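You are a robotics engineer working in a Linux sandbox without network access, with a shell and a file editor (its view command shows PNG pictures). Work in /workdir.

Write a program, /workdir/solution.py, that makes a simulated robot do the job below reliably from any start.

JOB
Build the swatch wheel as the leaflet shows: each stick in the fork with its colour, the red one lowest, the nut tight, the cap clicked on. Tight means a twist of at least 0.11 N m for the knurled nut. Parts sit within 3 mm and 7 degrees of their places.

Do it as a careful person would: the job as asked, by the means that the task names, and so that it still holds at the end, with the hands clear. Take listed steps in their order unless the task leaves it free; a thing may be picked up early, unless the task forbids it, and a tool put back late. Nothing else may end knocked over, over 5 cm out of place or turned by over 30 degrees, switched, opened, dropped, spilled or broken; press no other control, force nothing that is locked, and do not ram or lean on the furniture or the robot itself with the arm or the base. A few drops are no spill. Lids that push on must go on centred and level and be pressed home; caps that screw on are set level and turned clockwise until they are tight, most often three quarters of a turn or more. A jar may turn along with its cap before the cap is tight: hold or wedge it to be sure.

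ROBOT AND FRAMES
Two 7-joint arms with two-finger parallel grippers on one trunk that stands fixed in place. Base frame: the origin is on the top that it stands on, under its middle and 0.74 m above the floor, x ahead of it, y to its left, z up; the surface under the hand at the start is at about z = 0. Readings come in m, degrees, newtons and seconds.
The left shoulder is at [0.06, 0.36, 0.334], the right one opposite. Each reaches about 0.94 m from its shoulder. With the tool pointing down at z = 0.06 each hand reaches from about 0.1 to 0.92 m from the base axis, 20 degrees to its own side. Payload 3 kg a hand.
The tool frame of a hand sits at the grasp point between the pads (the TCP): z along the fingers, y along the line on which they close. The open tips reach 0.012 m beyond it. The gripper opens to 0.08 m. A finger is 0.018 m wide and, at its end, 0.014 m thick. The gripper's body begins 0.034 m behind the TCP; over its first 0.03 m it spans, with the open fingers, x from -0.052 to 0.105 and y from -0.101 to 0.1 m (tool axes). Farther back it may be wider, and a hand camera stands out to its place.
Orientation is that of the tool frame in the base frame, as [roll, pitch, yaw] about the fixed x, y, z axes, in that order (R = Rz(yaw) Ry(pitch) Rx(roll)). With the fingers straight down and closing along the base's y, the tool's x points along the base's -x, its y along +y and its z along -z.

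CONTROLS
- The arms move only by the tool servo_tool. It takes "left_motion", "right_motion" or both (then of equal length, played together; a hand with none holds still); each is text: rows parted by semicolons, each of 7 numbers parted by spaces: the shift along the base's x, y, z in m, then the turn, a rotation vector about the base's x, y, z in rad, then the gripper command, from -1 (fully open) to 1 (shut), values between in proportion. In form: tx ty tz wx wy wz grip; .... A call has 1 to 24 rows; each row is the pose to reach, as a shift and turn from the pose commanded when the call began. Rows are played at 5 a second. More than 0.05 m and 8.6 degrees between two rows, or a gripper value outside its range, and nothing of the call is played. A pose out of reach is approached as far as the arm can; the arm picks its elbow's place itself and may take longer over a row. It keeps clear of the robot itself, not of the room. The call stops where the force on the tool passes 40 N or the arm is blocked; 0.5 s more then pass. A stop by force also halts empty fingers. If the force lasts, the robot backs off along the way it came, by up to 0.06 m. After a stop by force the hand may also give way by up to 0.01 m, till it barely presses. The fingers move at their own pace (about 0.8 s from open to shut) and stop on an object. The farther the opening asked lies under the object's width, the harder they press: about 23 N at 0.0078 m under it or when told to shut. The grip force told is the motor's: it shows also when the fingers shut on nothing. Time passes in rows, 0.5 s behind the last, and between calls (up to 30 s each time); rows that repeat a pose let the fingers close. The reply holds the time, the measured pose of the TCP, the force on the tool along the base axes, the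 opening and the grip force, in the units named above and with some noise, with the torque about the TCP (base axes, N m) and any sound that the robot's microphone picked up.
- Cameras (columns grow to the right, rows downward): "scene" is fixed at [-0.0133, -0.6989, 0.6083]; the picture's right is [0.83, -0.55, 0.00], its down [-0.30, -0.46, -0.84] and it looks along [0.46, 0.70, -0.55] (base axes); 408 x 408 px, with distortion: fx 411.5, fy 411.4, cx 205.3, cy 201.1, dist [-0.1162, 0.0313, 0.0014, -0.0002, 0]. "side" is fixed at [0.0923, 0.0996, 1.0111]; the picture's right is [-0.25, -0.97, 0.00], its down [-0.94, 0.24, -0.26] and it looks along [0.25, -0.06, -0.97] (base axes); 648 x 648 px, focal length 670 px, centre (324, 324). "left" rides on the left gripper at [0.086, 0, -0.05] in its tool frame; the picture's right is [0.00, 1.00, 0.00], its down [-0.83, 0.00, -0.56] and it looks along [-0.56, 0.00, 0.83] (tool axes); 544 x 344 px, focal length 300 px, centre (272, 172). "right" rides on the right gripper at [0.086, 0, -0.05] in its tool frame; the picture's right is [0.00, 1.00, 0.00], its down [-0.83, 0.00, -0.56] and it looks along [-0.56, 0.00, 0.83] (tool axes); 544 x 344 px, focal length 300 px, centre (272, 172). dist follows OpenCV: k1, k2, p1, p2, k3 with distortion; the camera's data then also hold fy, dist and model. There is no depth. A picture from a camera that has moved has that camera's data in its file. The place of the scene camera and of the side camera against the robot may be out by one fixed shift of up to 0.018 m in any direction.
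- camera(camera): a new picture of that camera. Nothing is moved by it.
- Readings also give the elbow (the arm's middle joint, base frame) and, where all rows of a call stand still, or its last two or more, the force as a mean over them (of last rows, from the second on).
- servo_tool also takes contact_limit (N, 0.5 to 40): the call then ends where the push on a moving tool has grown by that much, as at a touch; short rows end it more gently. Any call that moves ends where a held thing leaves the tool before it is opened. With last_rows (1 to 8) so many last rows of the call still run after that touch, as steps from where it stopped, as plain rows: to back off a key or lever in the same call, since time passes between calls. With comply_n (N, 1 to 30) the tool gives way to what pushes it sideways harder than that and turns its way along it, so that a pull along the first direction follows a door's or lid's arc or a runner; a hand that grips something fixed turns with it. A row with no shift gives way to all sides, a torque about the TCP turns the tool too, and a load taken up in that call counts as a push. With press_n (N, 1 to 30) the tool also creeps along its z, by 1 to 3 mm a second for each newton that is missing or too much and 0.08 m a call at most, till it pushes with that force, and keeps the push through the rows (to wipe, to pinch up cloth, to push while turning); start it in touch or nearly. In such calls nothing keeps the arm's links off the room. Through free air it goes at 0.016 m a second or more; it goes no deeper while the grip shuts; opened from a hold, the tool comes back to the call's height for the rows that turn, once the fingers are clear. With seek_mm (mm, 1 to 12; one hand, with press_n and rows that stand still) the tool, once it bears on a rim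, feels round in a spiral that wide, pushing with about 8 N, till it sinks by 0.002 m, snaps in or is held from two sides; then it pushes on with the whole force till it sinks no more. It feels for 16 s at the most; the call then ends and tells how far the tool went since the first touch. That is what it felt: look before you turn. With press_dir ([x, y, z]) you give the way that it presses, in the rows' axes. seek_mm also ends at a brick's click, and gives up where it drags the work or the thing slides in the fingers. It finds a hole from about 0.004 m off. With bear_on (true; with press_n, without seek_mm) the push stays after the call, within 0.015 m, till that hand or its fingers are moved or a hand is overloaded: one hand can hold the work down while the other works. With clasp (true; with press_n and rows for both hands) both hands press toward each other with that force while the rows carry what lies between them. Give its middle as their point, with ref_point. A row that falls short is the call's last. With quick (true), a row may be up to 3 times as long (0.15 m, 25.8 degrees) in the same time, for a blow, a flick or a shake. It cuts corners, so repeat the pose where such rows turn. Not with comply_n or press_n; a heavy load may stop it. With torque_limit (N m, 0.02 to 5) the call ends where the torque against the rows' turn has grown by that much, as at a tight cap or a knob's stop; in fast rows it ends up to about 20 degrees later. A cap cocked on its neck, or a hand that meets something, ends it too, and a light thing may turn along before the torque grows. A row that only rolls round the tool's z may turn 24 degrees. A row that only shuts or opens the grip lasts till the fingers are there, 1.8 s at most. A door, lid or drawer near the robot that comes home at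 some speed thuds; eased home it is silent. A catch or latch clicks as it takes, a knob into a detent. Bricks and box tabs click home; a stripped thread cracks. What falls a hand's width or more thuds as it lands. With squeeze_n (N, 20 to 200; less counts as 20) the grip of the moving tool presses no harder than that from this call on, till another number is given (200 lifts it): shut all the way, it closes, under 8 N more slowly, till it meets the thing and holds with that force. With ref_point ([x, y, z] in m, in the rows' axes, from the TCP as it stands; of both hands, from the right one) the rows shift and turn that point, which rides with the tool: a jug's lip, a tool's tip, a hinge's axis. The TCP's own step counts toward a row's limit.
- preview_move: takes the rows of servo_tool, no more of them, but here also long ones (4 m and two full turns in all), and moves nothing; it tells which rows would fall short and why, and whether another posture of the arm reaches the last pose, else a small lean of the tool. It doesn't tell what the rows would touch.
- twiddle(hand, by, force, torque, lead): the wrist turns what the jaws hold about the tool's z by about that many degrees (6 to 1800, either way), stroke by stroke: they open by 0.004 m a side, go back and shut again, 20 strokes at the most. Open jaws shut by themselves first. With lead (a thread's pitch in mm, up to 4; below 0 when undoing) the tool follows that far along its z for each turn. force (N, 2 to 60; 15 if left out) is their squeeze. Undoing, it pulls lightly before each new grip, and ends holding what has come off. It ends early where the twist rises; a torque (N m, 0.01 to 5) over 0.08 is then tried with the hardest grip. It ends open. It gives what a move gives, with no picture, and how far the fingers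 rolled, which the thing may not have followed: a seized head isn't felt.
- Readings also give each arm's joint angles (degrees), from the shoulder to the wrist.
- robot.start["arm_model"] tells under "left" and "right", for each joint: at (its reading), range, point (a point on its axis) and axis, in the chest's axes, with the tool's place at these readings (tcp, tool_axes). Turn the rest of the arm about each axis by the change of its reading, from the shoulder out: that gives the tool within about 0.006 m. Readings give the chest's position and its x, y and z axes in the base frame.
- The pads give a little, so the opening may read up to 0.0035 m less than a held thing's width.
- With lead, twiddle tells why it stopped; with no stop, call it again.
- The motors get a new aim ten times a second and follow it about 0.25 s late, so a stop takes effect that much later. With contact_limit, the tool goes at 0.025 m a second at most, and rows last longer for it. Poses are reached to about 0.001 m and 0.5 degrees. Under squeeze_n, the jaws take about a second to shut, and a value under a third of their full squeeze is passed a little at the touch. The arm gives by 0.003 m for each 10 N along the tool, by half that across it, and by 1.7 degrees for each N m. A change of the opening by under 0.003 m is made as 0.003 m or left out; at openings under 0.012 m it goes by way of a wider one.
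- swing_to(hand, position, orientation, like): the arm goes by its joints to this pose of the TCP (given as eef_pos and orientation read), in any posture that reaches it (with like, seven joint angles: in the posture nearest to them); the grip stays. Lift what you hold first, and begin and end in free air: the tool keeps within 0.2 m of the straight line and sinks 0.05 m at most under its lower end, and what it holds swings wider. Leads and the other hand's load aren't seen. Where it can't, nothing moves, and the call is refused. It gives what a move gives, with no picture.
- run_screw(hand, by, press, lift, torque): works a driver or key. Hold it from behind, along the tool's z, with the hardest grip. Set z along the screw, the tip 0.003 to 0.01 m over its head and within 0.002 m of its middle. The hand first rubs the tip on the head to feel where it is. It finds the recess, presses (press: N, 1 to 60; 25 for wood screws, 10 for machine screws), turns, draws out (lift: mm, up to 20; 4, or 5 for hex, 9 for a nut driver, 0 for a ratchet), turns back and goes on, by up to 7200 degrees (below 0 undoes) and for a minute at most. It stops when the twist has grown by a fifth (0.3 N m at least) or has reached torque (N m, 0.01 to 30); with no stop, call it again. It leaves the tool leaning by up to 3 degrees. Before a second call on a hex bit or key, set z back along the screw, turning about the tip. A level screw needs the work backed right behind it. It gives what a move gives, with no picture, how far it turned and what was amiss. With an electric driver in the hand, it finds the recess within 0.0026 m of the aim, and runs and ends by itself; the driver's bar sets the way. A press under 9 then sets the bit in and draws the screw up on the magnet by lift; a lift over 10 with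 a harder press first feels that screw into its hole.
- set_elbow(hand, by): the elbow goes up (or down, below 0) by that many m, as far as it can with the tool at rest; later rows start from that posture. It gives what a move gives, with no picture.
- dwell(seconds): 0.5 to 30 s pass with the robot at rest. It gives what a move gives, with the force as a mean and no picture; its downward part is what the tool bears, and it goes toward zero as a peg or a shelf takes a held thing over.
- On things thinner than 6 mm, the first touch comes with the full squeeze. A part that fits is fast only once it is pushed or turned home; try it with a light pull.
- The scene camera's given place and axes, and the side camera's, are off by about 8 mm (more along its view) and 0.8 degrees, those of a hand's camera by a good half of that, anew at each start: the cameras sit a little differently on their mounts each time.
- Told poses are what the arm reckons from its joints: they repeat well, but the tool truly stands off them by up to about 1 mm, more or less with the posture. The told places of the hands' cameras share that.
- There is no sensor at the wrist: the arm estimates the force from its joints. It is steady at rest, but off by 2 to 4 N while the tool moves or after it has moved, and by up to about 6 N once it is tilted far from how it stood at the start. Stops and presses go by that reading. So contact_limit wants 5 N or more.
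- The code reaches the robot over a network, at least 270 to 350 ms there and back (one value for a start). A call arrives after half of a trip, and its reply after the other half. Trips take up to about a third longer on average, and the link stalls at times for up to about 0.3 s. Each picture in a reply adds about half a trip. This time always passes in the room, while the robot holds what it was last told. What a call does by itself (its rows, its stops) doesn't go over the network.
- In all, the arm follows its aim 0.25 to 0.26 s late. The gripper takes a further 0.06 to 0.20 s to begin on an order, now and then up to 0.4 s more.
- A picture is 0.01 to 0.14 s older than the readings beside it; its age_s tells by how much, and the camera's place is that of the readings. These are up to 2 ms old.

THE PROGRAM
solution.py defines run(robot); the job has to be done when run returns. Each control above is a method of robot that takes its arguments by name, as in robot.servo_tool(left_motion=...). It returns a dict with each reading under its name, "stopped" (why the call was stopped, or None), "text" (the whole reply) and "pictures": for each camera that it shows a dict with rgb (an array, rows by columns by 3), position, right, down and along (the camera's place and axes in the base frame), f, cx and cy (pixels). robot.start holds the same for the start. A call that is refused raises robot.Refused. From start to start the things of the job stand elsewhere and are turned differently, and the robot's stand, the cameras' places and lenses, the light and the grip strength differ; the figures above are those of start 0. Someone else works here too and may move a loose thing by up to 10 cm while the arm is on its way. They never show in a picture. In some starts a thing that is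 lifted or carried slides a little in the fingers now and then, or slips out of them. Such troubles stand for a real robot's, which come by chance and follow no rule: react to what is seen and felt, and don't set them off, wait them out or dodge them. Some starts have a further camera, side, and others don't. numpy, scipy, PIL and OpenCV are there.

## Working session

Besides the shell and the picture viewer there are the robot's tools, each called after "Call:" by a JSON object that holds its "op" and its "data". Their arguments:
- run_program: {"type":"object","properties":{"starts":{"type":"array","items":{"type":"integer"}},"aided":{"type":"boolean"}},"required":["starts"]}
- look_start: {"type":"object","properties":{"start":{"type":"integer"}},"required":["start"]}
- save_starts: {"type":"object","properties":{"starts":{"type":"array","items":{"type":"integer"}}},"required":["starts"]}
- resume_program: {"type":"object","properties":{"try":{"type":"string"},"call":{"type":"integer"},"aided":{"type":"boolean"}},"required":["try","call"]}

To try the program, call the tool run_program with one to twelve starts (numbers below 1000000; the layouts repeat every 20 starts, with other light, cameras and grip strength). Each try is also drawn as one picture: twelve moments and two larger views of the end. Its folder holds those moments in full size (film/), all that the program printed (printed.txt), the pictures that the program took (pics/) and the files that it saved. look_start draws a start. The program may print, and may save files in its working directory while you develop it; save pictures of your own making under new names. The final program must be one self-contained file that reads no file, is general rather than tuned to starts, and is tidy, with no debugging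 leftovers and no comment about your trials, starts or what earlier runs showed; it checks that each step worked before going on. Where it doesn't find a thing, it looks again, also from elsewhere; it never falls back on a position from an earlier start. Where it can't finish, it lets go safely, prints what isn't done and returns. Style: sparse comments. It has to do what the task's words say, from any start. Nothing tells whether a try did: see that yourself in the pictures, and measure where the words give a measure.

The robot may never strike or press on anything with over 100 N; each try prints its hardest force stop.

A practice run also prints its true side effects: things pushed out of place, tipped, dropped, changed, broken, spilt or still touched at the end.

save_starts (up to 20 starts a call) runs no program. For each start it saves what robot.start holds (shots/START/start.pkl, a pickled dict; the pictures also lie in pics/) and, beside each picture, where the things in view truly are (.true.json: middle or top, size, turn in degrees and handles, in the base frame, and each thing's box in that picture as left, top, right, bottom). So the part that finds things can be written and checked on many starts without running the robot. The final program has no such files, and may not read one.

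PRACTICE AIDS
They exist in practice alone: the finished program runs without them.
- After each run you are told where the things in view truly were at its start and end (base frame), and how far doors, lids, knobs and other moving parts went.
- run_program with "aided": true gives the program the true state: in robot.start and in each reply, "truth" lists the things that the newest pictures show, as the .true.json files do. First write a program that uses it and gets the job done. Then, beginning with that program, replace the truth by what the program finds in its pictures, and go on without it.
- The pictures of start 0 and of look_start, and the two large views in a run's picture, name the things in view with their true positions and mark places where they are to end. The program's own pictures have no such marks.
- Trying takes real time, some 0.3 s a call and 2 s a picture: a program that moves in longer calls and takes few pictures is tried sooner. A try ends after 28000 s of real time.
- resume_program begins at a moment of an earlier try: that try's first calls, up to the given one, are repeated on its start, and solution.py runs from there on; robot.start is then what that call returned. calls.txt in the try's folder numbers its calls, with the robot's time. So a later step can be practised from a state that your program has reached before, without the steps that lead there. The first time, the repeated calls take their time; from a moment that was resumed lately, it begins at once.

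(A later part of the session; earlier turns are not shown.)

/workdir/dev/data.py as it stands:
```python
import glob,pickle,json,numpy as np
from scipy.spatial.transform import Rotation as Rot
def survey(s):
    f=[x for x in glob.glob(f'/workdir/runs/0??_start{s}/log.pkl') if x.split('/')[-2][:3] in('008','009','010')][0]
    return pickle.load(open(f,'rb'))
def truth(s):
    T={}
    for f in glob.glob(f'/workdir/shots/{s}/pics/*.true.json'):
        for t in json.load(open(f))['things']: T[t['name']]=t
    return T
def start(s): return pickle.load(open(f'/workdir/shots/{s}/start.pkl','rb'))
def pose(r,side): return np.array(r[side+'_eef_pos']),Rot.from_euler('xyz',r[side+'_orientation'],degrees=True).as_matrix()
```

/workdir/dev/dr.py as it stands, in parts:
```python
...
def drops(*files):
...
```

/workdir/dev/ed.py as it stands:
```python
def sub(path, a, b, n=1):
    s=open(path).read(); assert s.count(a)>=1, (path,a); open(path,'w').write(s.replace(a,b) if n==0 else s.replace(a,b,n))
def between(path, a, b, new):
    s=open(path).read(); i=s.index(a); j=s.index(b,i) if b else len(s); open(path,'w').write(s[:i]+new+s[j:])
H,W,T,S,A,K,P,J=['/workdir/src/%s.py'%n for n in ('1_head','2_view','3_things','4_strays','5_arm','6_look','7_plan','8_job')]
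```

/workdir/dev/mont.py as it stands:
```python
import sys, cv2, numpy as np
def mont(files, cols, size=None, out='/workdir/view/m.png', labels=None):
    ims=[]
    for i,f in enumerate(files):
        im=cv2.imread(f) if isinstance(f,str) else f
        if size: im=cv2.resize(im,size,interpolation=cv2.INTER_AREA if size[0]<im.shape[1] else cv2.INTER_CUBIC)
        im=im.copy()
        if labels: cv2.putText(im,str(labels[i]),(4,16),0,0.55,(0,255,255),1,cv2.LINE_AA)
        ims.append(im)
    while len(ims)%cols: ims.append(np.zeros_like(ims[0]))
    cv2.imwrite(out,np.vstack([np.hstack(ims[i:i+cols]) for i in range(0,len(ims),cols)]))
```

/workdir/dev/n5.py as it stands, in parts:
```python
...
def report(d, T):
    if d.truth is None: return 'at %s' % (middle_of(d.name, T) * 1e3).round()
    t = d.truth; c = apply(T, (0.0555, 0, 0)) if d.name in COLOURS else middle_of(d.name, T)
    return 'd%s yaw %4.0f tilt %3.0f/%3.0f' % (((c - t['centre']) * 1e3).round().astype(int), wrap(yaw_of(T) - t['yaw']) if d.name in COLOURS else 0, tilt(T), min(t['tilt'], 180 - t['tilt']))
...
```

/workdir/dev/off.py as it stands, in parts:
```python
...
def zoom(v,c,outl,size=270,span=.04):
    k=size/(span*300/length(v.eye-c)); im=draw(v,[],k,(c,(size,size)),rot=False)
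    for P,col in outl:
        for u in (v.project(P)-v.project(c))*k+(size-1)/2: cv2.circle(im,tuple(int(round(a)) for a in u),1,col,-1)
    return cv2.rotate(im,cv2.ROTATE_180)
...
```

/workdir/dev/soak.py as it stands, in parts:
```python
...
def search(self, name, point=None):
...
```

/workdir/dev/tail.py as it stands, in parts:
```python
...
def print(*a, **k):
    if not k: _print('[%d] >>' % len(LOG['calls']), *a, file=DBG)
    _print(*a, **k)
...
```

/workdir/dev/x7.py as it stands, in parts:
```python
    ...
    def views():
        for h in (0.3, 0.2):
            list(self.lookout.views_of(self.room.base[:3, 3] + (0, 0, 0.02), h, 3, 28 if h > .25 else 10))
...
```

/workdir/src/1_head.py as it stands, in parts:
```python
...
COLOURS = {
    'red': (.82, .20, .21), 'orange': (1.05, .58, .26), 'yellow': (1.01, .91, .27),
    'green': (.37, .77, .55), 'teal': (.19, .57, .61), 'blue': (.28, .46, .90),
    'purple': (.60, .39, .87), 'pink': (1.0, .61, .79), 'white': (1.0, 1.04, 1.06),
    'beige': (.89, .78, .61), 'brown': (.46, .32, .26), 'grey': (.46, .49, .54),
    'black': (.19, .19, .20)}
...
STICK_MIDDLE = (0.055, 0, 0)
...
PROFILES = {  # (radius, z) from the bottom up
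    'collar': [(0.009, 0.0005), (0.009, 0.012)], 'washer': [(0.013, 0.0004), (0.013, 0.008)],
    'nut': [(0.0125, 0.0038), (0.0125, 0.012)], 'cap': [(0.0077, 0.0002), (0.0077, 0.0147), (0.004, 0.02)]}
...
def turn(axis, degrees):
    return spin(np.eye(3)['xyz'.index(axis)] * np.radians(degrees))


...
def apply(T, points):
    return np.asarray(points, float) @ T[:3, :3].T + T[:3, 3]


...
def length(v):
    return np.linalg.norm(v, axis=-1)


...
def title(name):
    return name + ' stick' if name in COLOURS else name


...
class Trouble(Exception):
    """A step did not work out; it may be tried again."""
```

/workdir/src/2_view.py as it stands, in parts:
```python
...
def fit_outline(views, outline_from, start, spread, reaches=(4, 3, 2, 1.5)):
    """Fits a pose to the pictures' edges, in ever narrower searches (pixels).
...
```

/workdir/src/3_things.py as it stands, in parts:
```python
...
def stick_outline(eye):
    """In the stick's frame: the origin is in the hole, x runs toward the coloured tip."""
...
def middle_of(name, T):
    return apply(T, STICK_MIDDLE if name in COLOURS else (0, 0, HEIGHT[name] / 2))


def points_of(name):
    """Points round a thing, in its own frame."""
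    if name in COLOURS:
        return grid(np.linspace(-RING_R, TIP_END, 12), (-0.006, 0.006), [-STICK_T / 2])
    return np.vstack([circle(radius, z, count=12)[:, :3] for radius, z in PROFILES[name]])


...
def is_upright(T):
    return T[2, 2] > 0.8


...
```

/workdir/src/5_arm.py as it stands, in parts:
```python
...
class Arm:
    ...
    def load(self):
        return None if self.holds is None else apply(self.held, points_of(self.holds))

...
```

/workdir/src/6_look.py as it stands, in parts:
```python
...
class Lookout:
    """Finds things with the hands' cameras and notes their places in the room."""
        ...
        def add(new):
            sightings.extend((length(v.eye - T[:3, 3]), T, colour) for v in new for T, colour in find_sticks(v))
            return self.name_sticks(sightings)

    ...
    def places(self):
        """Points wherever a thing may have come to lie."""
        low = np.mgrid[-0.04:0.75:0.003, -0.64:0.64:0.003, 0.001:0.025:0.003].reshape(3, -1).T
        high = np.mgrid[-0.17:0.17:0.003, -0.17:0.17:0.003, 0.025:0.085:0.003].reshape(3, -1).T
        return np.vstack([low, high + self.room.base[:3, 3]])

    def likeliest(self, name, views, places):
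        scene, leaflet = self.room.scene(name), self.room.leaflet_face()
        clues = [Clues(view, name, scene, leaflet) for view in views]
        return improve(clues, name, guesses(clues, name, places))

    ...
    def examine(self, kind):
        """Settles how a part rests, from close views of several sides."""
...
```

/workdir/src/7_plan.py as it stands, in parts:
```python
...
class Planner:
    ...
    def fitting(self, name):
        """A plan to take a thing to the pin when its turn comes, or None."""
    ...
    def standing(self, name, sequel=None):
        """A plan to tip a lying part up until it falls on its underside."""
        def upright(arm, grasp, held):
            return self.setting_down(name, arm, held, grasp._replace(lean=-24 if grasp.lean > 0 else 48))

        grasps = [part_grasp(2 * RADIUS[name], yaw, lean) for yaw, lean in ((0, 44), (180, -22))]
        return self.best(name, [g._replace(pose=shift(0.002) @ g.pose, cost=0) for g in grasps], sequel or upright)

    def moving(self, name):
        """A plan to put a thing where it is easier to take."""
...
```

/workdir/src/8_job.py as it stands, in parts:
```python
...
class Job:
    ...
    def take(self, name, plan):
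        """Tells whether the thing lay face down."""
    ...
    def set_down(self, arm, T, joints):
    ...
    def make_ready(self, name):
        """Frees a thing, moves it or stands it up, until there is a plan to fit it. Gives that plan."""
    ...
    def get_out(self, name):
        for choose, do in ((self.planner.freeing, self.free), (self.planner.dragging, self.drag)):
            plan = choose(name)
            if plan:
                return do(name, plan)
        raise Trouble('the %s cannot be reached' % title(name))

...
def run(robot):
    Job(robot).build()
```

```bash
cd /workdir; cp -r src dev/src_v12a; awk '/STEP cap/{f=1} f' runs/064_start310/dbg.txt | cut -c1-220 | head -60
```

```text
[826] ==== STEP cap
[826] PLAN cap right 0.1 lean 0 [ 0.  0. 14.] False [ 72.9    5.81   0.   150.6   -0.    23.6   12.9 ] [ 45.49   5.3    0.   148.96  -0.    25.75  45.49]
[827]   l [528.3 209.8 443.4] w 0.0396 F [ 0.   0.3 -0.7] q [ 16.  -12.5   2.7 116.   -2.7  76.8  -1.8] 
[828]   l [279.5 420.3 700. ] w 0.0396 F [-0.3 -0.3 -0.3] q [-13.6 -39.9  -0.8  97.1  -0.4 122.5 -59.2] 
[829]   r [ 466.6 -131.7  421.4] w 0.0374 F [-1.6 -0.2 -0.4] q [ 29.6 -16.8  -0.2 123.5  -0.3  73.5 -23. ] 
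[830]   r [187.   51.7 113.9] w 0.0374 F [-1.   1.3  0.5] q [ 74.6   5.8  -1.7 150.6   0.5  23.7  12.7] 
[831]   r [186.9  51.8 114.2] w 0.0292 F [-1.1  1.2  0.5] q [ 74.5   5.8  -1.6 150.6   0.6  23.7  12.5] 
[832] view 191 take
[832] part cap [187.47  52.36   0.14] [ 0.68  0.07 -0.03] 0.9157
[833]   r [187.5  52.1  39.5] w 0.0292 F [-1.4  1.1  1.9] q [ 73.5  19.4  -0.4 148.5   1.2  12.3  12. ] 
[834] view 192 take
[834] part cap [187.73  52.31  -0.11] [ 0.26 -0.05 -0.25] 0.8972
[835]   r [187.8  52.4  14.1] w 0.0292 F [-1.6  1.2  2.1] q [ 73.1  24.2  -0.2 147.1   1.2   8.8  11.9] 
[836]   r [187.8  52.3  14.2] w 0.0155 F [-1.5  0.9  2.2] q [ 73.1  24.2  -0.2 147.1   1.2   8.8  12. ] 
[837]   r [187.8  51.9  34.6] w 0.0155 F [-1.8  1.1 -1.5] q [ 73.2  20.3  -0.3 148.3   1.   11.5  12.1] 
[838]   r [188.   51.7 114.4] w 0.0155 F [-1.7  0.8 -1.3] q [ 72.8   5.7  -0.1 150.5   0.3  23.9  12.7] 
[839]   r [293.4  21.6 125.7] w 0.0 F [-1.1  1.2  0.8] q [ 57.6   7.6   0.2 143.2   7.5  35.6  16.8] stopped (right hand): the held thing left the tool; the commanded pose is now the measured one
[839] >> Setback the right arm was stopped on its way: stopped (right hand): the held thing left the tool; the commanded pose is now the measured one
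[840]   r [291.4  22.6 125.8] w 0.0 F [-0.5  0.7  0.8] q [ 57.8   7.6   0.2 143.3   7.4  35.5  16.8] 
[841]   r [291.4  22.6 125.7] w 0.01 F [-0.5  0.9  1. ] q [ 57.8   7.6   0.2 143.3   7.4  35.5  16.8] 
[842]   r [370.1 -48.2 137.5] w 0.01 F [-2.6  1.9 -0.5] q [ 50.1   6.2  -4.9 141.9   1.2  41.9  -0.8] 
[843]   r [370.  -47.9 137.5] w 0.0799 F [-2.6  1.9 -0.3] q [ 50.2   6.3  -4.9 141.9   1.1  41.9  -0.6] 
[844] view 193 view_from
[844] base [369.89 -46.35  -0.37] [-0.   0.   0.2] 1.0
[844] on pin cap 80.8705 0.1521
[845]   r [368.1 -44.8 136.8] w 0.0799 F [-2.2  0.9  0.2] q [  37.2    1.9    8.3  155.1   -0.7   13.3 -178.9] 
[846]   r [368.1 -44.8 136.8] w 0.0799 F [-2.2  1.   0.2] q [  37.2    1.9    8.3  155.1   -0.7   13.3 -178.8] 
[847] view 194 view_from
[847] base [369.9  -46.4   -0.21] [-0.   -0.    0.09] 0.764
[847] on pin cap 79.5063 0.2967
[848]   r [265.5  -8.9 187.3] w 0.0799 F [-0.3  0.7 -0.3] q [ 52.5  -5.4   6.4 147.1   4.   48.1  10.9] 
[849]   r [265.6  -9.  187.4] w 0.0799 F [-0.2  0.7 -0.4] q [ 52.5  -5.5   6.4 147.1   4.   48.1  10.8] 
[850] view 195 view_from
[851]   r [321.6  51.8 187.3] w 0.0799 F [-2.7 -0.3 -0.1] q [  52.9    0.3    4.8  145.8   -5.8   24.5 -162.2] 
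[852]   r [321.5  51.8 187.3] w 0.0799 F [-2.7 -0.2 -0.1] q [  52.9    0.3    4.8  145.8   -5.7   24.5 -162.1] 
[853] view 196 view_from
[854]   r [323.6  -6.4 186.9] w 0.0799 F [-1.1  2.1  0.7] q [ 48.7  -3.2   6.9 146.3 -14.7  39.7 -67.9] 
[855]   r [323.5  -6.4 187. ] w 0.0799 F [-1.3  2.1  0.7] q [ 48.7  -3.2   6.9 146.3 -14.7  39.7 -68. ] 
[856] view 197 view_from
[857]   r [263.5  49.6 187.8] w 0.0799 F [-1.4  0.2 -1. ] q [ 46.   -2.5  16.1 146.3  17.9  34.7  92.4] 
[858]   r [263.5  49.4 187.2] w 0.0799 F [-1.8  0.2 -0.1] q [ 46.   -2.4  16.1 146.4  18.3  34.4  92. ] 
[859] view 198 view_from
[859] search found cap [206.44   9.29   0.01] False
[859] TRUTH [?]
[860]   r [208.6  44.4  58.3] w 0.0799 F [0.6 1.3 1.3] q [ 72.3  23.7   0.2 130.2 -10.2  53.5  -9.5] 
[861]   r [208.4  44.2  58. ] w 0.0799 F [0.5 1.5 1.2] q [ 72.3  23.7   0.2 130.3 -10.1  53.4  -9.4] 
[862] view 199 view_from
[863]   r [208.1  70.1 120.1] w 0.0799 F [-1.4  1.4  0.9] q [ 72.1  18.6   1.6 125.8  -9.   63.  -10.1] 
[864]   r [241.    7.3  57.8] w 0.0799 F [-1.1  1.3  0.2] q [ 50.9  18.2   6.5 141.6  33.5  41.   28.2] 
[865]   r [241.    7.4  57.8] w 0.0799 F [-1.2  1.3  0.4] q [ 50.9  18.2   6.5 141.6  33.4  41.1  28.1] 
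[866] view 200 view_from
[867]   r [267.3   7.  120.2] w 0.0799 F [ 0.2  0.6 -1.4] q [ 49.2  10.1   4.3 140.1  28.1  50.7  31.8] 
[868]   r [ 462.1 -167.5  435. ] w 0.0799 F [-1.2  0.9 -0.6] q [ 17.2 -14.6   2.  118.4  13.9  86.7 -13.8] 
[869]   r [ 281.  -419.9  699.7] w 0.0799 F [-1.   0.9  0.3] q [-13.3 -39.6  -0.7  97.   -0.6 122.7 -59.3] 
[870]   l [475.2 147.5 400.8] w 0.0396 F [-0.5 -1.3 -0.3] q [ 28.8  -7.9   0.4 115.3  -4.7  86.4 -34.2] 
[871]   l [200.  -26.   42.5] w 0.0396 F [-0.8 -0.6  0.5] q [ 72.9  23.9  -0.2 133.7 -10.4  50.   -8.5] 
[872]   l [199.9 -26.   42.4] w 0.0795 F [-0.9 -0.4  0.4] q [ 72.8  23.9  -0.2 133.7 -10.3  49.9  -8.6] 
[873] view 201 view_from
[873] examine cap (array([214.24,   6.6 ,   7.37]), array([-0.93,  0.36, -0.  ])) [0.85 0.56 0.52 0.85 0.52 0.52 0.85 0.54 0.52]
[873] PLAN cap left 7.62 lean -22 [ 2.   0.  16.5] False [  3.77 -11.59  66.4  166.38 -57.52   7.16 106.41] [ 40.32  13.18   2.41 140.01  32.12  69.22  19.5 ]
```

```bash
cd /workdir; awk '/STEP cap/{f=1} f' runs/064_start310/dbg.txt | cut -c1-230 | sed -n '61,100p'; python3 - <<'E'
import pickle,collections
L=pickle.load(open('/workdir/runs/064_start310/log.pkl','rb'))
import numpy as np
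n=0
for i,c in enumerate(L['calls']):
    if isinstance(c[2],str) and n<14: n+=1; print(i,c[1]['hand'],np.round(c[1]['position'],3),np.round(c[1]['orientation']),np.round(c[1]['like']),c[2][:100])
E
```

```text
[874]   l [200.4 -59.  120.2] w 0.0795 F [ 0.5 -0.6  0.6] q [ 72.5  16.9   1.6 128.4  -8.7  62.2  -9.7] 
[875] refused it found no way there; nothing moved
[875] route 2
[876]   l [188.7 -21.4 129.7] w 0.0795 F [-0.8  0.5  0.6] q [ 26.9  -1.6  43.3 157.6 -54.   19.3  87. ] 
[877] refused it found no way there; nothing moved
[877] route 2
[878]   l [177.8 -34.4 123.4] w 0.0795 F [-1.2  0.7  0.8] q [ 27.3   1.9  43.7 155.7 -54.5  19.1  84.6] 
[879] refused it found no way there; nothing moved
[879] route 2
[880]   l [290.8 -23.5 173.4] w 0.0795 F [-0.8  1.6 -0.3] q [ 13.   -4.6  47.4 152.3 -47.1  23.2  79.1] 
[881] refused it found no way there; nothing moved
[881] route 2
[882]   l [338.7  16.2 197.8] w 0.0795 F [-1.2  0.1  0.5] q [  6.6 -11.2  49.3 153.3 -49.   27.4  74.6] 
[883] refused it found no way there; nothing moved
[883] route 2
[884]   l [286.9  29.2 161.6] w 0.0795 F [-0.7  1.2  0.4] q [  3.  -13.   59.1 158.6 -47.   25.6  79.8] 
[885] refused it found no way there; nothing moved
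[885] route 2
[886]   l [232.8  12.5 146.8] w 0.0795 F [-0.9  1.4 -0.5] q [  9.1 -12.6  57.5 162.1 -50.3  16.8  92.7] 
[887] refused it found no way there; nothing moved
[887] route 2
[888]   l [352.1  82.4 185. ] w 0.0795 F [-1.7  1.   0.1] q [  0.2 -17.9  49.5 160.9 -52.3  22.2  88.9] 
[889] refused it found no way there; nothing moved
[889] >> Setback the left arm cannot swing there: it found no way there; nothing moved
[890]   l [369.1 -54.4 122.1] w 0.0795 F [-0.6 -0.8  0.6] q [ 51.   18.4   2.  126.4   1.1  45.2   6.8] 
[891]   l [369.2 -54.3 122.3] w 0.0795 F [-0.5 -0.8  0.5] q [ 50.9  18.4   2.  126.5   1.1  45.2   7. ] 
[892] view 202 view_from
[892] base [368.91 -45.76  -0.23] [-0.01 -0.    0.02] 0.9569
[892] on pin cap 80.2342 0.2323
[893]   l [370.6 -38.7 123.2] w 0.0795 F [-1.1  0.4 -0.1] q [  48.1   12.1    3.4  143.    -6.4   15.1 -167.7] 
[894]   l [370.7 -38.7 123.1] w 0.0795 F [-1.3  0.7 -0.1] q [  48.1   12.1    3.4  143.    -6.4   15.1 -167.6] 
[895] view 203 view_from
[895] base [368.76 -46.3   -0.15] [0.   0.   0.07] 0.9462
[895] on pin cap 80.0134 0.2671
[896]   l [198.7  42.3 172.8] w 0.0795 F [-0.2 -1.4  1.1] q [ 64.5 -13.4   3.3 158.9  -4.3  43.7 -19. ] 
[897]   l [198.7  42.3 172.8] w 0.0795 F [-0.3 -1.2  0.9] q [ 64.6 -13.4   3.3 158.8  -4.3  43.8 -19. ] 
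[898] view 204 view_from
[899]   l [231.9  -7.7 172.5] w 0.0795 F [-1.  -0.3  0.2] q [  65.9   -9.6   -1.4  160.8  -10.7   19.5 -150.8] 
[900]   l [231.9  -7.6 172.5] w 0.0795 F [-1.  -0.2  0.1] q [  65.9   -9.6   -1.4  160.8  -10.7   19.5 -150.8] 
[901] view 205 view_from
119 right [0.28  0.049 0.139] [ 138.   16. -147.] [ 67.   5. -10. 148.  99.  33. -73.] it found no way there; nothing moved
120 right [0.319 0.079 0.228] [ 131.   -4. -148.] [ 55.   3.  -8. 138.  68.  53. -33.] it found no way there; nothing moved
121 right [0.274 0.105 0.186] [ 136.    8. -139.] [ 62.   6.  -4. 140.  76.  41. -50.] it found no way there; nothing moved
122 right [0.301 0.083 0.231] [ 132.   14. -137.] [ 52.  -1.  -1. 141.  73.  47. -55.] it found no way there; nothing moved
123 right [0.344 0.036 0.199] [ 133.    9. -144.] [ 50.   3.  -7. 142.  72.  49. -54.] it found no way there; nothing moved
124 right [0.32  0.07  0.193] [ 134.    4. -140.] [ 53.   6.  -5. 138.  68.  50. -46.] it found no way there; nothing moved
125 right [0.283 0.078 0.175] [ 133.   20. -144.] [ 62.   3.  -6. 146.  98.  38. -76.] it found no way there; nothing moved
127 right [ 0.255 -0.03   0.117] [180. -48. 180.] [ 42.  16.   3. 136.  34.  70.  22.] it found no way there; nothing moved
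874 left [0.172 0.023 0.116] [-180.   22.  159.] [  4. -12.  66. 166. -58.   7. 106.] it found no way there; nothing moved
876 left [0.172 0.023 0.116] [-180.   22.  159.] [  4. -12.  66. 166. -58.   7. 106.] it found no way there; nothing moved
878 left [0.172 0.023 0.116] [-180.   22.  159.] [  4. -12.  66. 166. -58.   7. 106.] it found no way there; nothing moved
880 left [0.172 0.023 0.116] [-180.   22.  159.] [  4. -12.  66. 166. -58.   7. 106.] it found no way there; nothing moved
882 left [0.172 0.023 0.116] [-180.   22.  159.] [  4. -12.  66. 166. -58.   7. 106.] it found no way there; nothing moved
884 left [0.172 0.023 0.116] [-180.   22.  159.] [  4. -12.  66. 166. -58.   7. 106.] it found no way there; nothing moved
```

```bash
cd /workdir; f() { awk "/STEP $2/{f=1} f" runs/064_start$1/dbg.txt | grep -vE "^\[[0-9]+\]   [lr] |view|route|colour|\] (stick|lettering|guess|base|held) " | cut -c1-170 | head -$3; }; f 306 "drop3" 34; echo; f 307 drop3 26
```

```text
[514] ==== STEP drop3 brown
[548] spot brown [-8.75 32.56 51.45] [-0.73 -0.55 -0.41] [ 0.55 -0.82  0.11] 395.3001 0.6225
[548] search found brown [ 379.34 -182.92   51.45] True
[548] TRUTH [r70 k10.8 z29 t96]
[548] REACH brown right 5.22 lean -24 w 0.0029 0.0129 [ 9.93 -9.07  1.1 ] True [0. 0. 0.]
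[585] spot brown [  90.9  -248.03    1.47] [-0.74 -0.67  0.03] [0.02 0.03 1.  ] 1190.8063 0.9583
[585] search found brown [279.96  97.78   1.  ] False
[585] TRUTH [r249 k2.1 z1 t178]
[585] PLAN brown right 1.5 lean 0 [40.  0. 12.] True [  66.19   10.82   -0.    143.15   -0.     26.04 -155.82] [ 66.44  11.64  -0.   141.71  -0.    26.65 -68.56]
[602] PLAN brown right 1.5 lean 0 [40.  0. 12.] True [ 66.52  11.76  -0.   141.66  -0.    26.59 -68.48] [ 66.44  11.64  -0.   141.71  -0.    26.65 -68.56]
[618] PLAN brown right 1.5 lean 0 [40.  0. 12.] True [ 66.44  11.77  -0.   141.64  -0.    26.59 -68.43] [ 66.44  11.64  -0.   141.71  -0.    26.65 -68.56]
[634] PLAN brown right 1.5 lean 0 [40.  0. 12.] True [ 66.47  11.77  -0.   141.63  -0.    26.6  -68.43] [ 66.44  11.64  -0.   141.71  -0.    26.65 -68.56]
[650] PLAN brown right 1.5 lean 0 [40.  0. 12.] True [ 66.38  11.73  -0.   141.7   -0.    26.57 -68.74] [ 66.44  11.64  -0.   141.71  -0.    26.65 -68.56]
[666] PLAN brown right 1.5 lean 0 [40.  0. 12.] True [ 66.42  11.78  -0.   141.62  -0.    26.6  -68.49] [ 66.44  11.64  -0.   141.71  -0.    26.65 -68.56]
[682] PLAN brown right 1.5 lean 0 [40.  0. 12.] True [ 66.44  11.76  -0.   141.65  -0.    26.59 -68.48] [ 66.44  11.64  -0.   141.71  -0.    26.65 -68.56]
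[698] >> Setback the brown stick cannot be laid ready
[718] spot brown [  91.05 -200.81    1.9 ] [-0.71  0.71  0.02] [-0.03 -0.06  1.  ] 1318.4248 0.9398
[718] search found brown [279.76  50.56   1.  ] False
[718] TRUTH [r274 k2.2 z1 t179]
[718] PLAN brown right 3.0 lean 0 [40.  0. 12.] True [ 66.43  11.75  -0.   141.66  -0.    26.58 -68.53] [ 66.44  11.64  -0.   141.71  -0.    26.65 -68.56]
[735] PLAN brown right 3.0 lean 0 [40.  0. 12.] True [ 66.47  11.73  -0.   141.7   -0.    26.57 -68.52] [ 66.44  11.64  -0.   141.71  -0.    26.65 -68.56]
[751] PLAN brown right 3.0 lean 0 [40.  0. 12.] True [ 66.49  11.72  -0.   141.72  -0.    26.56 -68.17] [ 66.44  11.64  -0.   141.71  -0.    26.65 -68.56]
[767] PLAN brown right 3.0 lean 0 [40.  0. 12.] True [ 66.44  11.66  -0.   141.81  -0.    26.53 -68.3 ] [ 66.44  11.64  -0.   141.71  -0.    26.65 -68.56]
[783] PLAN brown right 3.0 lean 0 [40.  0. 12.] True [ 66.4   11.7   -0.   141.75  -0.    26.55 -68.36] [ 66.44  11.64  -0.   141.71  -0.    26.65 -68.56]
[799] PLAN brown right 3.0 lean 0 [40.  0. 12.] True [ 66.44  11.73  -0.   141.71  -0.    26.57 -68.35] [ 66.44  11.64  -0.   141.71  -0.    26.65 -68.56]
[815] PLAN brown right 3.0 lean 0 [40.  0. 12.] True [ 66.45  11.76  -0.   141.66  -0.    26.59 -68.25] [ 66.44  11.64  -0.   141.71  -0.    26.65 -68.56]
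[831] PLAN brown right 3.0 lean 0 [40.  0. 12.] True [ 66.42  11.79  -0.   141.61  -0.    26.61 -68.38] [ 66.44  11.64  -0.   141.71  -0.    26.65 -68.56]
[847] >> Setback the brown stick cannot be laid ready
[867] spot brown [  90.85 -200.11    1.79] [-0.7   0.71  0.03] [-0.03 -0.06  1.  ] 1308.5012 0.9473
[867] search found brown [279.96  49.85   1.  ] False
[867] TRUTH [r273 k2.2 z1 t178]
[867] PLAN brown left 6.6 lean 0 [40.  0. 12.] True [  55.77   -5.73    0.03  166.83   -0.     18.9  -169.36] [ 60.94  29.32   0.   109.56   0.    41.11 -36.04]
[900] PLAN brown left 7.08 lean 0 [40.  0. 12.] True [ 59.75  -6.65   0.05 167.97   0.01  18.68  14.69] [ 60.94  29.32   0.   109.56   0.    41.11 -36.04]
[919] hover [ 0.16 -0.4  82.35]

[746] ==== STEP drop3 black
[769] spot black [ -6.78 -42.61  45.13] [-0.53 -0.81 -0.25] [ 0.46 -0.52  0.72] 120.7655 0.7367
[769] search found black [321.94 -93.72  45.13] True
[769] TRUTH [r22 k12.7 z32 t45]
[769] REACH black left 6.26 lean -12 w 0.0074 0.0174 [12.54 -5.76  3.71] True [-0.  0.  0.]
[806] spot black [ -59.74 -190.22    2.13] [ 0.78  0.63 -0.02] [-0.04  0.08  1.  ] 1074.3603 0.9233
[806] search found black [377.34  52.99   1.  ] False
[806] TRUTH [r248 k4.1 z2 t0]
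[806] PLAN black right 1.65 lean 0 [40.  0. 12.] True [ 51.52  21.72  -0.   125.29  -0.    32.98  12.38] [ 49.53  18.83  -0.   130.03  -0.    31.13   4.52]
[825] PLAN black right 1.5 lean 0 [40.  0. 12.] True [ 49.54  18.87  -0.   130.09  -0.    31.03   4.59] [ 49.53  18.83  -0.   130.03  -0.    31.13   4.52]
[841] PLAN black right 1.5 lean 0 [40.  0. 12.] True [ 49.51  18.83  -0.   130.16  -0.    31.     4.23] [ 49.53  18.83  -0.   130.03  -0.    31.13   4.52]
[857] PLAN black right 1.5 lean 0 [40.  0. 12.] True [ 49.52  18.87  -0.   130.1   -0.    31.02   4.29] [ 49.53  18.83  -0.   130.03  -0.    31.13   4.52]
[873] PLAN black right 1.5 lean 0 [40.  0. 12.] True [ 49.52  18.82  -0.   130.18  -0.    30.99   4.26] [ 49.53  18.83  -0.   130.03  -0.    31.13   4.52]
[889] PLAN black right 1.5 lean 0 [40.  0. 12.] True [ 49.52  18.9   -0.   130.05  -0.    31.05   4.33] [ 49.53  18.83  -0.   130.03  -0.    31.13   4.52]
[905] PLAN black right 1.5 lean 0 [40.  0. 12.] True [ 49.56  18.88  -0.   130.08  -0.    31.03   4.39] [ 49.53  18.83  -0.   130.03  -0.    31.13   4.52]
[921] >> Setback the black stick cannot be laid ready
[944] spot black [ -63.23 -157.36    1.5 ] [ 0.71  0.71 -0.01] [ 0.06 -0.05  1.  ] 1109.8501 0.9272
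[944] search found black [380.28  20.08   1.  ] False
[944] TRUTH [r222 k4.2 z2 t0]
[944] PLAN black right 3.0 lean 0 [40.  0. 12.] True [ 49.53  18.87  -0.   130.09  -0.    31.03   4.37] [ 49.53  18.83  -0.   130.03  -0.    31.13   4.52]
[961] PLAN black right 3.0 lean 0 [40.  0. 12.] True [ 49.53  18.85  -0.   130.13  -0.    31.01   4.4 ] [ 49.53  18.83  -0.   130.03  -0.    31.13   4.52]
[977] PLAN black right 3.0 lean 0 [40.  0. 12.] True [ 49.5   18.89  -0.   130.06  -0.    31.04   4.18] [ 49.53  18.83  -0.   130.03  -0.    31.13   4.52]
[993] PLAN black right 3.0 lean 0 [40.  0. 12.] True [ 49.51  18.91  -0.   130.03  -0.    31.06   4.3 ] [ 49.53  18.83  -0.   130.03  -0.    31.13   4.52]
[1009] PLAN black right 3.0 lean 0 [40.  0. 12.] True [ 49.51  18.81  -0.   130.2   -0.    30.99   4.2 ] [ 49.53  18.83  -0.   130.03  -0.    31.13   4.52]
[1025] PLAN black right 3.0 lean 0 [40.  0. 12.] True [ 49.51  18.88  -0.   130.08  -0.    31.04   4.17] [ 49.53  18.83  -0.   130.03  -0.    31.13   4.52]
[1041] PLAN black right 3.0 lean 0 [40.  0. 12.] True [ 49.51  18.83  -0.   130.17  -0.    31.     4.24] [ 49.53  18.83  -0.   130.03  -0.    31.13   4.52]
```

```bash
cd /workdir/dev; python3 - <<'E'
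from ed import *
between(J,"    def make_ready(self, name):","    def get_out(","""    def make_ready(self, name):
        \"\"\"Frees a thing, moves it or stands it up, until there is a plan to fit it. Gives that plan.\"\"\"
        room, planner, moved = self.room, self.planner, False
        if name not in room.loose:
            self.lookout.search(name)
        for _ in range(8):
            if name in room.astray:
                self.get_out(name)
                continue
            if name in self.lookout.doubted:
                self.lookout.examine(name)
            lies = name in PROFILES and not is_upright(room.loose[name])
            plan = planner.standing(name) if lies else planner.fitting(name)
            move = None if plan and (plan.cost < 5 or moved) else planner.moving(name)
            if move and (not plan or move.cost + 3 < plan.cost):
                plan, moved = move, True
            elif plan and not lies:
                return plan
            if plan:
                self.take(name, plan)
                self.set_down(plan.arm, plan.goal, plan.place)
            else:
                self.lookout.search(name, middle_of(name, room.loose[name]))
                room.astray.add(name)
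        raise Trouble('the %s cannot be laid ready' % title(name))

""")
E
cd ..; f() { awk "/STEP $2/{f=1} f" runs/064_start$1/dbg.txt | grep -vE "^\[[0-9]+\]   [lr] |view|route|\] (stick|lettering|base|held) " | cut -c1-170 | head -$3; }; f 308 "drop5" 24
cat > dev/sr.py <<'E'
from off import *
def searches(run):
    L,V=load(run); out=[]
    for s in L['searches']:
        d=types.SimpleNamespace(**s); d.V=V[d.views[0]:d.views[1]]; d.id='%s/%d'%(run[-3:],d.n); d.L=L; d.run=run; out.append(d)
    return out
def room_of(d):
    r=object.__new__(Room); r.__dict__.update(base=d.base,stack=d.stack,leaflet=d.leaflet,racks=d.racks,loose=dict(d.loose),on_pin=d.on_pin,astray=set(),arms=[]); return r
E
cd dev; python3 - <<'E'
from sr import *
d=[s for s in searches('064_start308') if s.n==5][0]; print(d.truth, len(d.V)); c=np.array(d.truth['centre'])
mont([zoom(v,c,[],400,.2) for v in d.V[:8]],4,None,'/workdir/view/a.png')
E
```

```text
[885] ==== STEP drop5 black
[899] guess black [333.33 -78.03  44.39] 82.0613
[911] spot black [-3.79  2.19 73.51] [-0.7  -0.47 -0.53] [-0.56  0.83  0.02] 71.4418 0.3679
[911] guess black [342.02 -94.39   1.86] 24.6929
[927] guess black [531.19 232.84   8.94] 101.5333
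[927] guess black [547.61 240.07  12.88] 89.5132
[927] guess black [346.1  -70.57  60.66] 53.0343
[939] spot black [-13.81   4.53  51.76] [-0.69 -0.5  -0.53] [-0.66  0.73  0.17] 64.6563 0.2754
[957] guess black [  65.38 -284.06   20.03] 110.2834
[957] guess black [  77.9  -284.35   -1.82] 109.1807
[957] guess black [518.83 231.17  -1.18] 94.6634
[973] guess black [ -35.3  -419.06    1.2 ] 75.3839
[978] guess black [-10.21 421.64   4.77] 75.4724
[978] guess black [ -35.27 -419.      1.52] 75.3845
[982] TRUTH [r48 k11.7 z41 t90]
[982] >> Setback the black stick is nowhere to be seen
[997] guess black [333.9  -77.94  45.63] 91.4468
[1009] spot black [33.22 25.62 52.23] [ 0.81  0.15 -0.56] [0.01 0.96 0.26] 29.5571 0.2009
[1009] guess black [359.44 -82.94  18.41] 65.7237
[1023] spot black [56.81 42.46 28.9 ] [ 0.95  0.32 -0.01] [-0.32  0.94  0.09] 74.4029 0.261
[1023] guess black [381.1  -53.98  41.73] 35.4503
[1035] spot black [-5.38  0.01 76.25] [-0.7  -0.47 -0.53] [-0.58  0.81  0.06] 84.4839 0.3679
[1053] guess black [531.1  232.6    6.22] 92.397
[1053] guess black [550.9  238.91   3.98] 86.55
{'name': 'black display stick', 'centre': [0.33, -0.079, 0.041], 'size': [0.126, 0.015, 0.005], 'yaw': -146.0, 'tilt': 90, 'foot_top_z': [0.003, 0.078]} 24
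```

View /workdir/view/a.png

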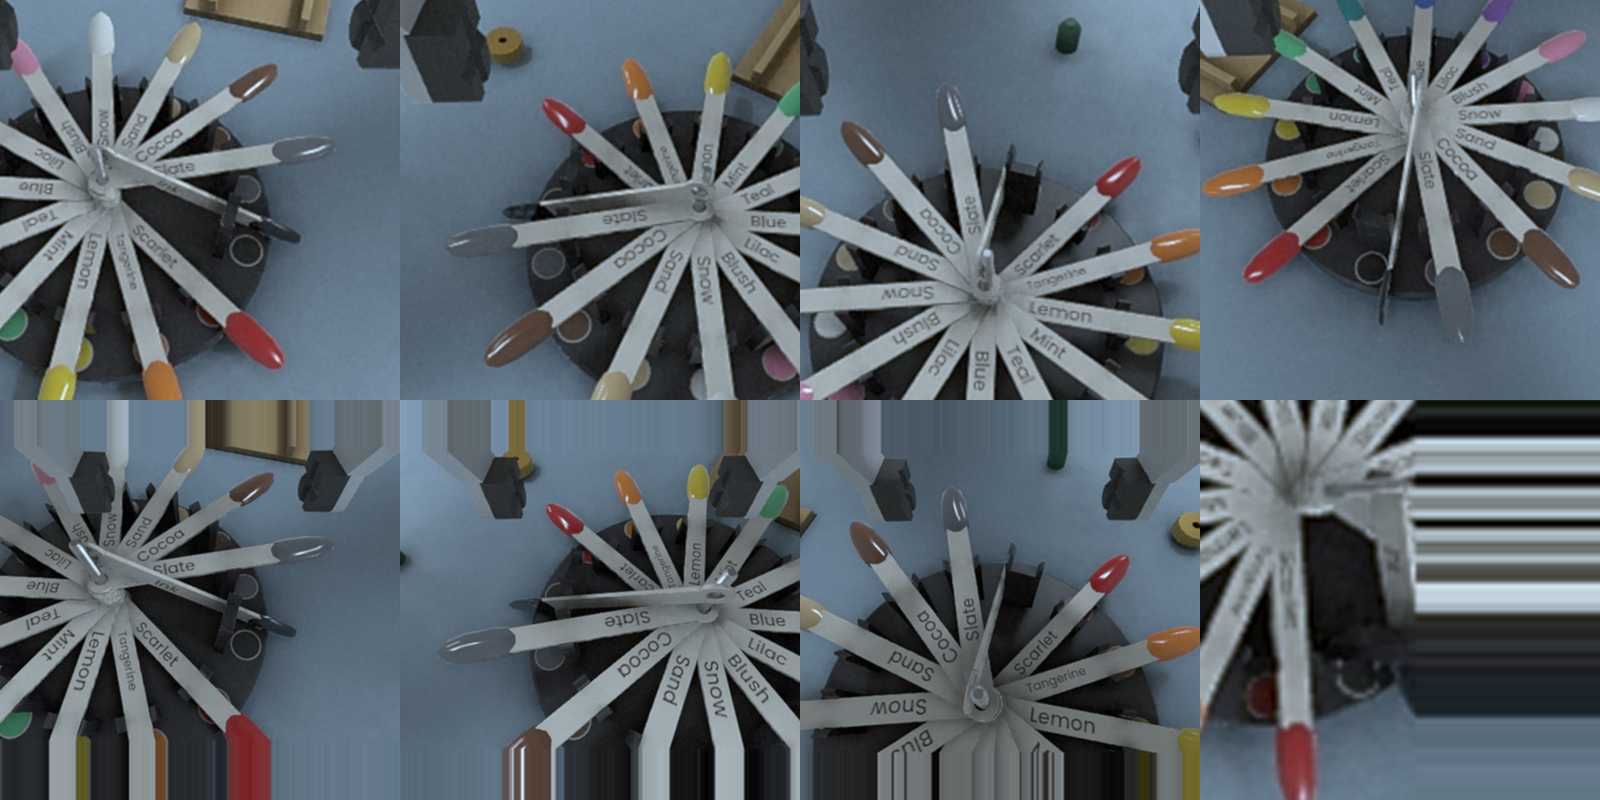

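```bash
cd /workdir/dev; cat > n13.py <<'E'
from sr import *
out=[]
for run in sorted(glob.glob('/workdir/runs/%s_*'%sys.argv[1])):
    run=run.split('/')[-1]; seen=set()
    for d in searches(run):
        if not d.truth or len(d.V)<5: continue
        c=np.array(d.truth['centre']); key=(d.name,tuple((c*200).round()))
        if key in seen or length(c[:2]-d.base[:2,3])>0.165: continue
        seen.add(key); r={k:v for k,v in d.__dict__.items() if k!='L'}
        r['V']=[{**v.__dict__,'rgb':v.rgb.astype('uint8'),'cover':None} for v in d.V[:7]]; r['found']=d.loose.get(d.name); r['loose']={k:v for k,v in d.loose.items() if k!=d.name}
        r['id']+='abcdefgh'[sum(o['id'][:-1]==r['id'] for o in out)]; out.append(r)
pickle.dump(out,open('/workdir/dev/found%s.pkl'%sys.argv[1],'wb')); print(len(out))
E
OMP_NUM_THREADS=1 python3 n13.py 064
cat > n14.py <<'E'
from n5 import *
from sr import room_of
def unsigned(eye): return stick_outline(eye)*[1,1,1,1,1,1,0]
D=drops('/workdir/dev/found064.pkl'); half=int(sys.argv[1]); out={}
for d in D[half::2]:
    if d.name not in COLOURS: continue
    room=room_of(d); lo=Lookout(room); c=np.array(d.truth['centre']); P=lo.places(); P=P[length(P-c)<0.07]
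    g,s=lo.likeliest(d.name,d.V,P); g=g@turn('x',180*(g[2,2]<0)); row=''
    for o in (stick_outline,unsigned):
        T,sh=fit_outline(d.V,o,g,(0.002,0.001,0.0015,15,1.5,1),(3,3,2,1.5)); row+=' | %.2f %s'%(sh,report(d,T))
    Q=P
    for p in apply(T,points_of(d.name)): Q=Q[length(Q-p)>0.014]
    f,fs=lo.likeliest(d.name,d.V,Q); f=f@turn('x',180*(f[2,2]<0)); far=length(apply(f,STICK_MIDDLE)-apply(T,STICK_MIDDLE))
    out[d.id]=g,s,f,fs
    print(d.id,'%-6s %4.0f'%(d.name,s),row,'| false %4.0f %2.0f'%(fs,far*1e3),*['%.2f'%fit_outline(d.V,o,f,(0.002,0.001,0.0015,15,1.5,1),(3,3,2,1.5))[1] for o in (stick_outline,unsigned)],flush=True)
pickle.dump(out,open('/tmp/n14_%d.pkl'%half,'wb'))
E
(OMP_NUM_THREADS=1 python3 n14.py 0 > /tmp/a0.txt 2>&1 &) ; OMP_NUM_THREADS=1 python3 n14.py 1 > /tmp/a1.txt 2>&1; sleep 15; cat /tmp/a0.txt /tmp/a1.txt | sort | sed 's/ yaw//g; s/tilt //g; s/  */ /g'
```

```text
54
300/4a red 876 | 0.94 d[0 1 2] 0 40/ 41 | 0.95 d[0 1 2] 0 40/ 41 | false 876 0 0.94 0.94
300/5a orange 418 | 0.77 d[-2 0 2] -0 76/ 80 | 0.77 d[-2 0 1] -0 76/ 80 | false 7 70 0.16 0.22
300/6a yellow 609 | 0.77 d[ 1 -1 0] 0 62/ 62 | 0.78 d[ 1 -1 0] 0 61/ 62 | false 610 0 0.78 0.78
301/1a red 875 | 0.86 d[ 0 1 -1] -1 39/ 40 | 0.82 d[ 0 1 -1] -1 37/ 40 | false 865 1 0.86 0.82
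301/2a red 972 | 0.91 d[ 1 0 -1] -0 30/ 29 | 0.84 d[ 1 0 -1] -0 28/ 29 | false 1010 1 0.91 0.84
301/3a red 1073 | 0.92 d[0 0 1] -0 14/ 16 | 0.92 d[0 0 1] -0 14/ 16 | false 1074 1 0.92 0.92
301/4a orange 1040 | 0.80 d[ 1 -1 -1] -0 31/ 30 | 0.80 d[ 1 -1 -1] -0 31/ 30 | false 1038 1 0.80 0.81
301/5a yellow 964 | 0.92 d[0 0 2] 0 1/ 0 | 0.92 d[0 0 2] 0 0/ 0 | false 979 1 0.93 0.93
301/6a green 843 | 0.78 d[-1 -1 -1] -1 32/ 31 | 0.84 d[ 0 -1 -2] -0 31/ 31 | false 842 0 0.78 0.84
302/1a yellow 1255 | 0.93 d[ 0 -1 -1] 0 2/ 0 | 0.91 d[ 0 -1 -1] 0 2/ 0 | false 1255 0 0.93 0.91
302/2a yellow 1170 | 0.91 d[ 0 -1 -1] 0 6/ 1 | 0.88 d[ 0 -1 -2] 0 8/ 1 | false 1169 0 0.92 0.88
302/3a yellow 1077 | 0.94 d[0 0 2] 0 1/ 0 | 0.94 d[0 0 2] 0 1/ 0 | false 1077 1 0.94 0.94
302/4a green 1206 | 0.90 d[-1 0 -1] -0 15/ 15 | 0.90 d[-1 0 -1] -0 15/ 15 | false 1202 1 0.90 0.91
302/5a teal 1059 | 0.87 d[ 0 0 -1] -0 31/ 32 | 0.85 d[ 0 0 -1] -0 30/ 32 | false 1014 1 0.87 0.85
302/6a blue 1250 | 0.90 d[0 0 0] 0 8/ 7 | 0.89 d[0 0 0] 0 8/ 7 | false 1237 1 0.90 0.89
303/1a teal 827 | 0.82 d[ 0 -1 0] -0 55/ 55 | 0.84 d[ 0 -1 0] -0 53/ 55 | false 827 0 0.82 0.84
304/1a purple 915 | 0.85 d[ 0 -1 1] 0 29/ 31 | 0.88 d[ 0 -1 1] 0 29/ 31 | false 916 1 0.86 0.88
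304/2a purple 959 | 0.89 d[-1 -1 -1] -0 19/ 19 | 0.89 d[-1 -1 -1] -0 19/ 19 | false 959 1 0.89 0.89
304/3a purple 965 | 0.91 d[ 0 -1 -2] 0 15/ 13 | 0.91 d[ 0 -1 -2] 0 15/ 13 | false 964 1 0.91 0.91
304/4a pink 1201 | 0.90 d[-1 0 -1] -0 23/ 16 | 0.90 d[-1 0 -1] -0 23/ 16 | false 1201 1 0.90 0.89
304/5a white 626 | 0.77 d[-1 -1 0] -0 24/ 23 | 0.82 d[-1 -1 0] -0 23/ 23 | false 625 1 0.78 0.82
304/6a beige 1282 | 0.95 d[ 0 0 -1] -0 8/ 0 | 0.93 d[ 0 0 -1] 0 9/ 0 | false 1282 1 0.94 0.93
305/1a white 506 | 0.63 d[1 1 2] -0 33/ 34 | 0.73 d[1 1 2] -0 33/ 34 | false 262 43 0.31 0.31
305/2a white 1249 | 0.94 d[0 0 0] 0 4/ 0 | 0.91 d[0 0 0] 0 9/ 0 | false 1248 1 0.94 0.91
305/3a white 1193 | 0.84 d[ 0 -1 -1] -1 0/ 0 | 0.84 d[ 0 -1 -1] -1 0/ 0 | false 1194 1 0.83 0.84
305/4a beige 778 | 0.65 d[-2 0 -1] -0 37/ 39 | 0.66 d[-2 0 -1] -1 33/ 39 | false 777 0 0.64 0.66
305/5a brown 1160 | 0.88 d[ 0 0 -2] 0 4/ 3 | 0.88 d[ 0 0 -2] 0 4/ 3 | false 1173 1 0.88 0.88
305/6a grey 717 | 0.78 d[-1 -1 -1] -0 2/ 2 | 0.78 d[-1 -1 -1] -0 2/ 2 | false 705 1 0.78 0.78
305/6b grey 988 | 0.92 d[1 0 0] 0 3/ 0 | 0.88 d[ 1 0 -1] 0 8/ 0 | false 988 0 0.92 0.88
305/6c grey 1018 | 0.87 d[0 0 2] 0 6/ 6 | 0.84 d[0 0 1] 0 6/ 6 | false 1017 1 0.87 0.85
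306/1a brown 468 | 0.71 d[-1 0 -2] -1 8/ 8 | 0.71 d[-1 0 -2] -1 8/ 8 | false 468 1 0.71 0.70
306/2a brown 638 | 0.82 d[1 0 0] -0 9/ 9 | 0.82 d[1 0 0] -0 9/ 9 | false 638 2 0.82 0.82
306/3a brown 395 | 0.63 d[ 1 -1 0] -0 84/ 84 | 0.59 d[ 1 -1 0] -0 82/ 84 | false 76 10 0.26 0.35
306/4a grey 310 | 0.82 d[ 1 -1 1] -0 16/ 16 | 0.81 d[ 1 -1 1] -0 16/ 16 | false 310 4 0.82 0.82
306/5a black 814 | 0.92 d[ 0 -1 -1] -0 9/ 7 | 0.91 d[ 0 -1 -1] -0 10/ 7 | false 813 1 0.92 0.91
306/6a black 499 | 0.82 d[0 1 0] 0 57/ 60 | 0.81 d[0 1 0] 0 57/ 60 | false 176 39 0.23 0.26
306/7a black 779 | 0.84 d[ 1 -1 1] 0 30/ 31 | 0.84 d[ 1 -1 1] 0 30/ 31 | false 779 1 0.84 0.84
307/1a black 805 | 0.91 d[0 0 2] 0 5/ 4 | 0.91 d[0 0 2] 0 5/ 4 | false 805 1 0.91 0.91
307/2a black 223 | 0.82 d[ 0 -1 2] -0 16/ 18 | 0.80 d[ 0 -1 2] -0 17/ 18 | false 222 0 0.82 0.80
307/3a black 121 | 0.74 d[ 0 0 -1] 0 44/ 45 | 0.70 d[ 0 0 -1] 0 42/ 45 | false 100 12 0.57 0.58
308/1a grey 882 | 0.90 d[-1 0 2] 0 10/ 10 | 0.87 d[-1 0 2] 0 10/ 10 | false 894 1 0.90 0.87
308/2a grey 724 | 0.68 d[ 0 0 -1] 0 21/ 22 | 0.71 d[ 0 0 -1] 0 18/ 22 | false 724 1 0.69 0.71
308/3a grey 669 | 0.87 d[-1 0 2] 0 15/ 14 | 0.80 d[-1 0 2] 0 19/ 14 | false 668 0 0.87 0.80
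308/4a black 941 | 0.92 d[0 0 1] 0 5/ 5 | 0.89 d[0 0 1] 0 6/ 5 | false 942 1 0.92 0.89
308/5a black 72 | 0.40 d[4 2 4] -0 88/ 90 | 0.46 d[4 2 3] -0 89/ 90 | false 33 28 0.27 0.33
```

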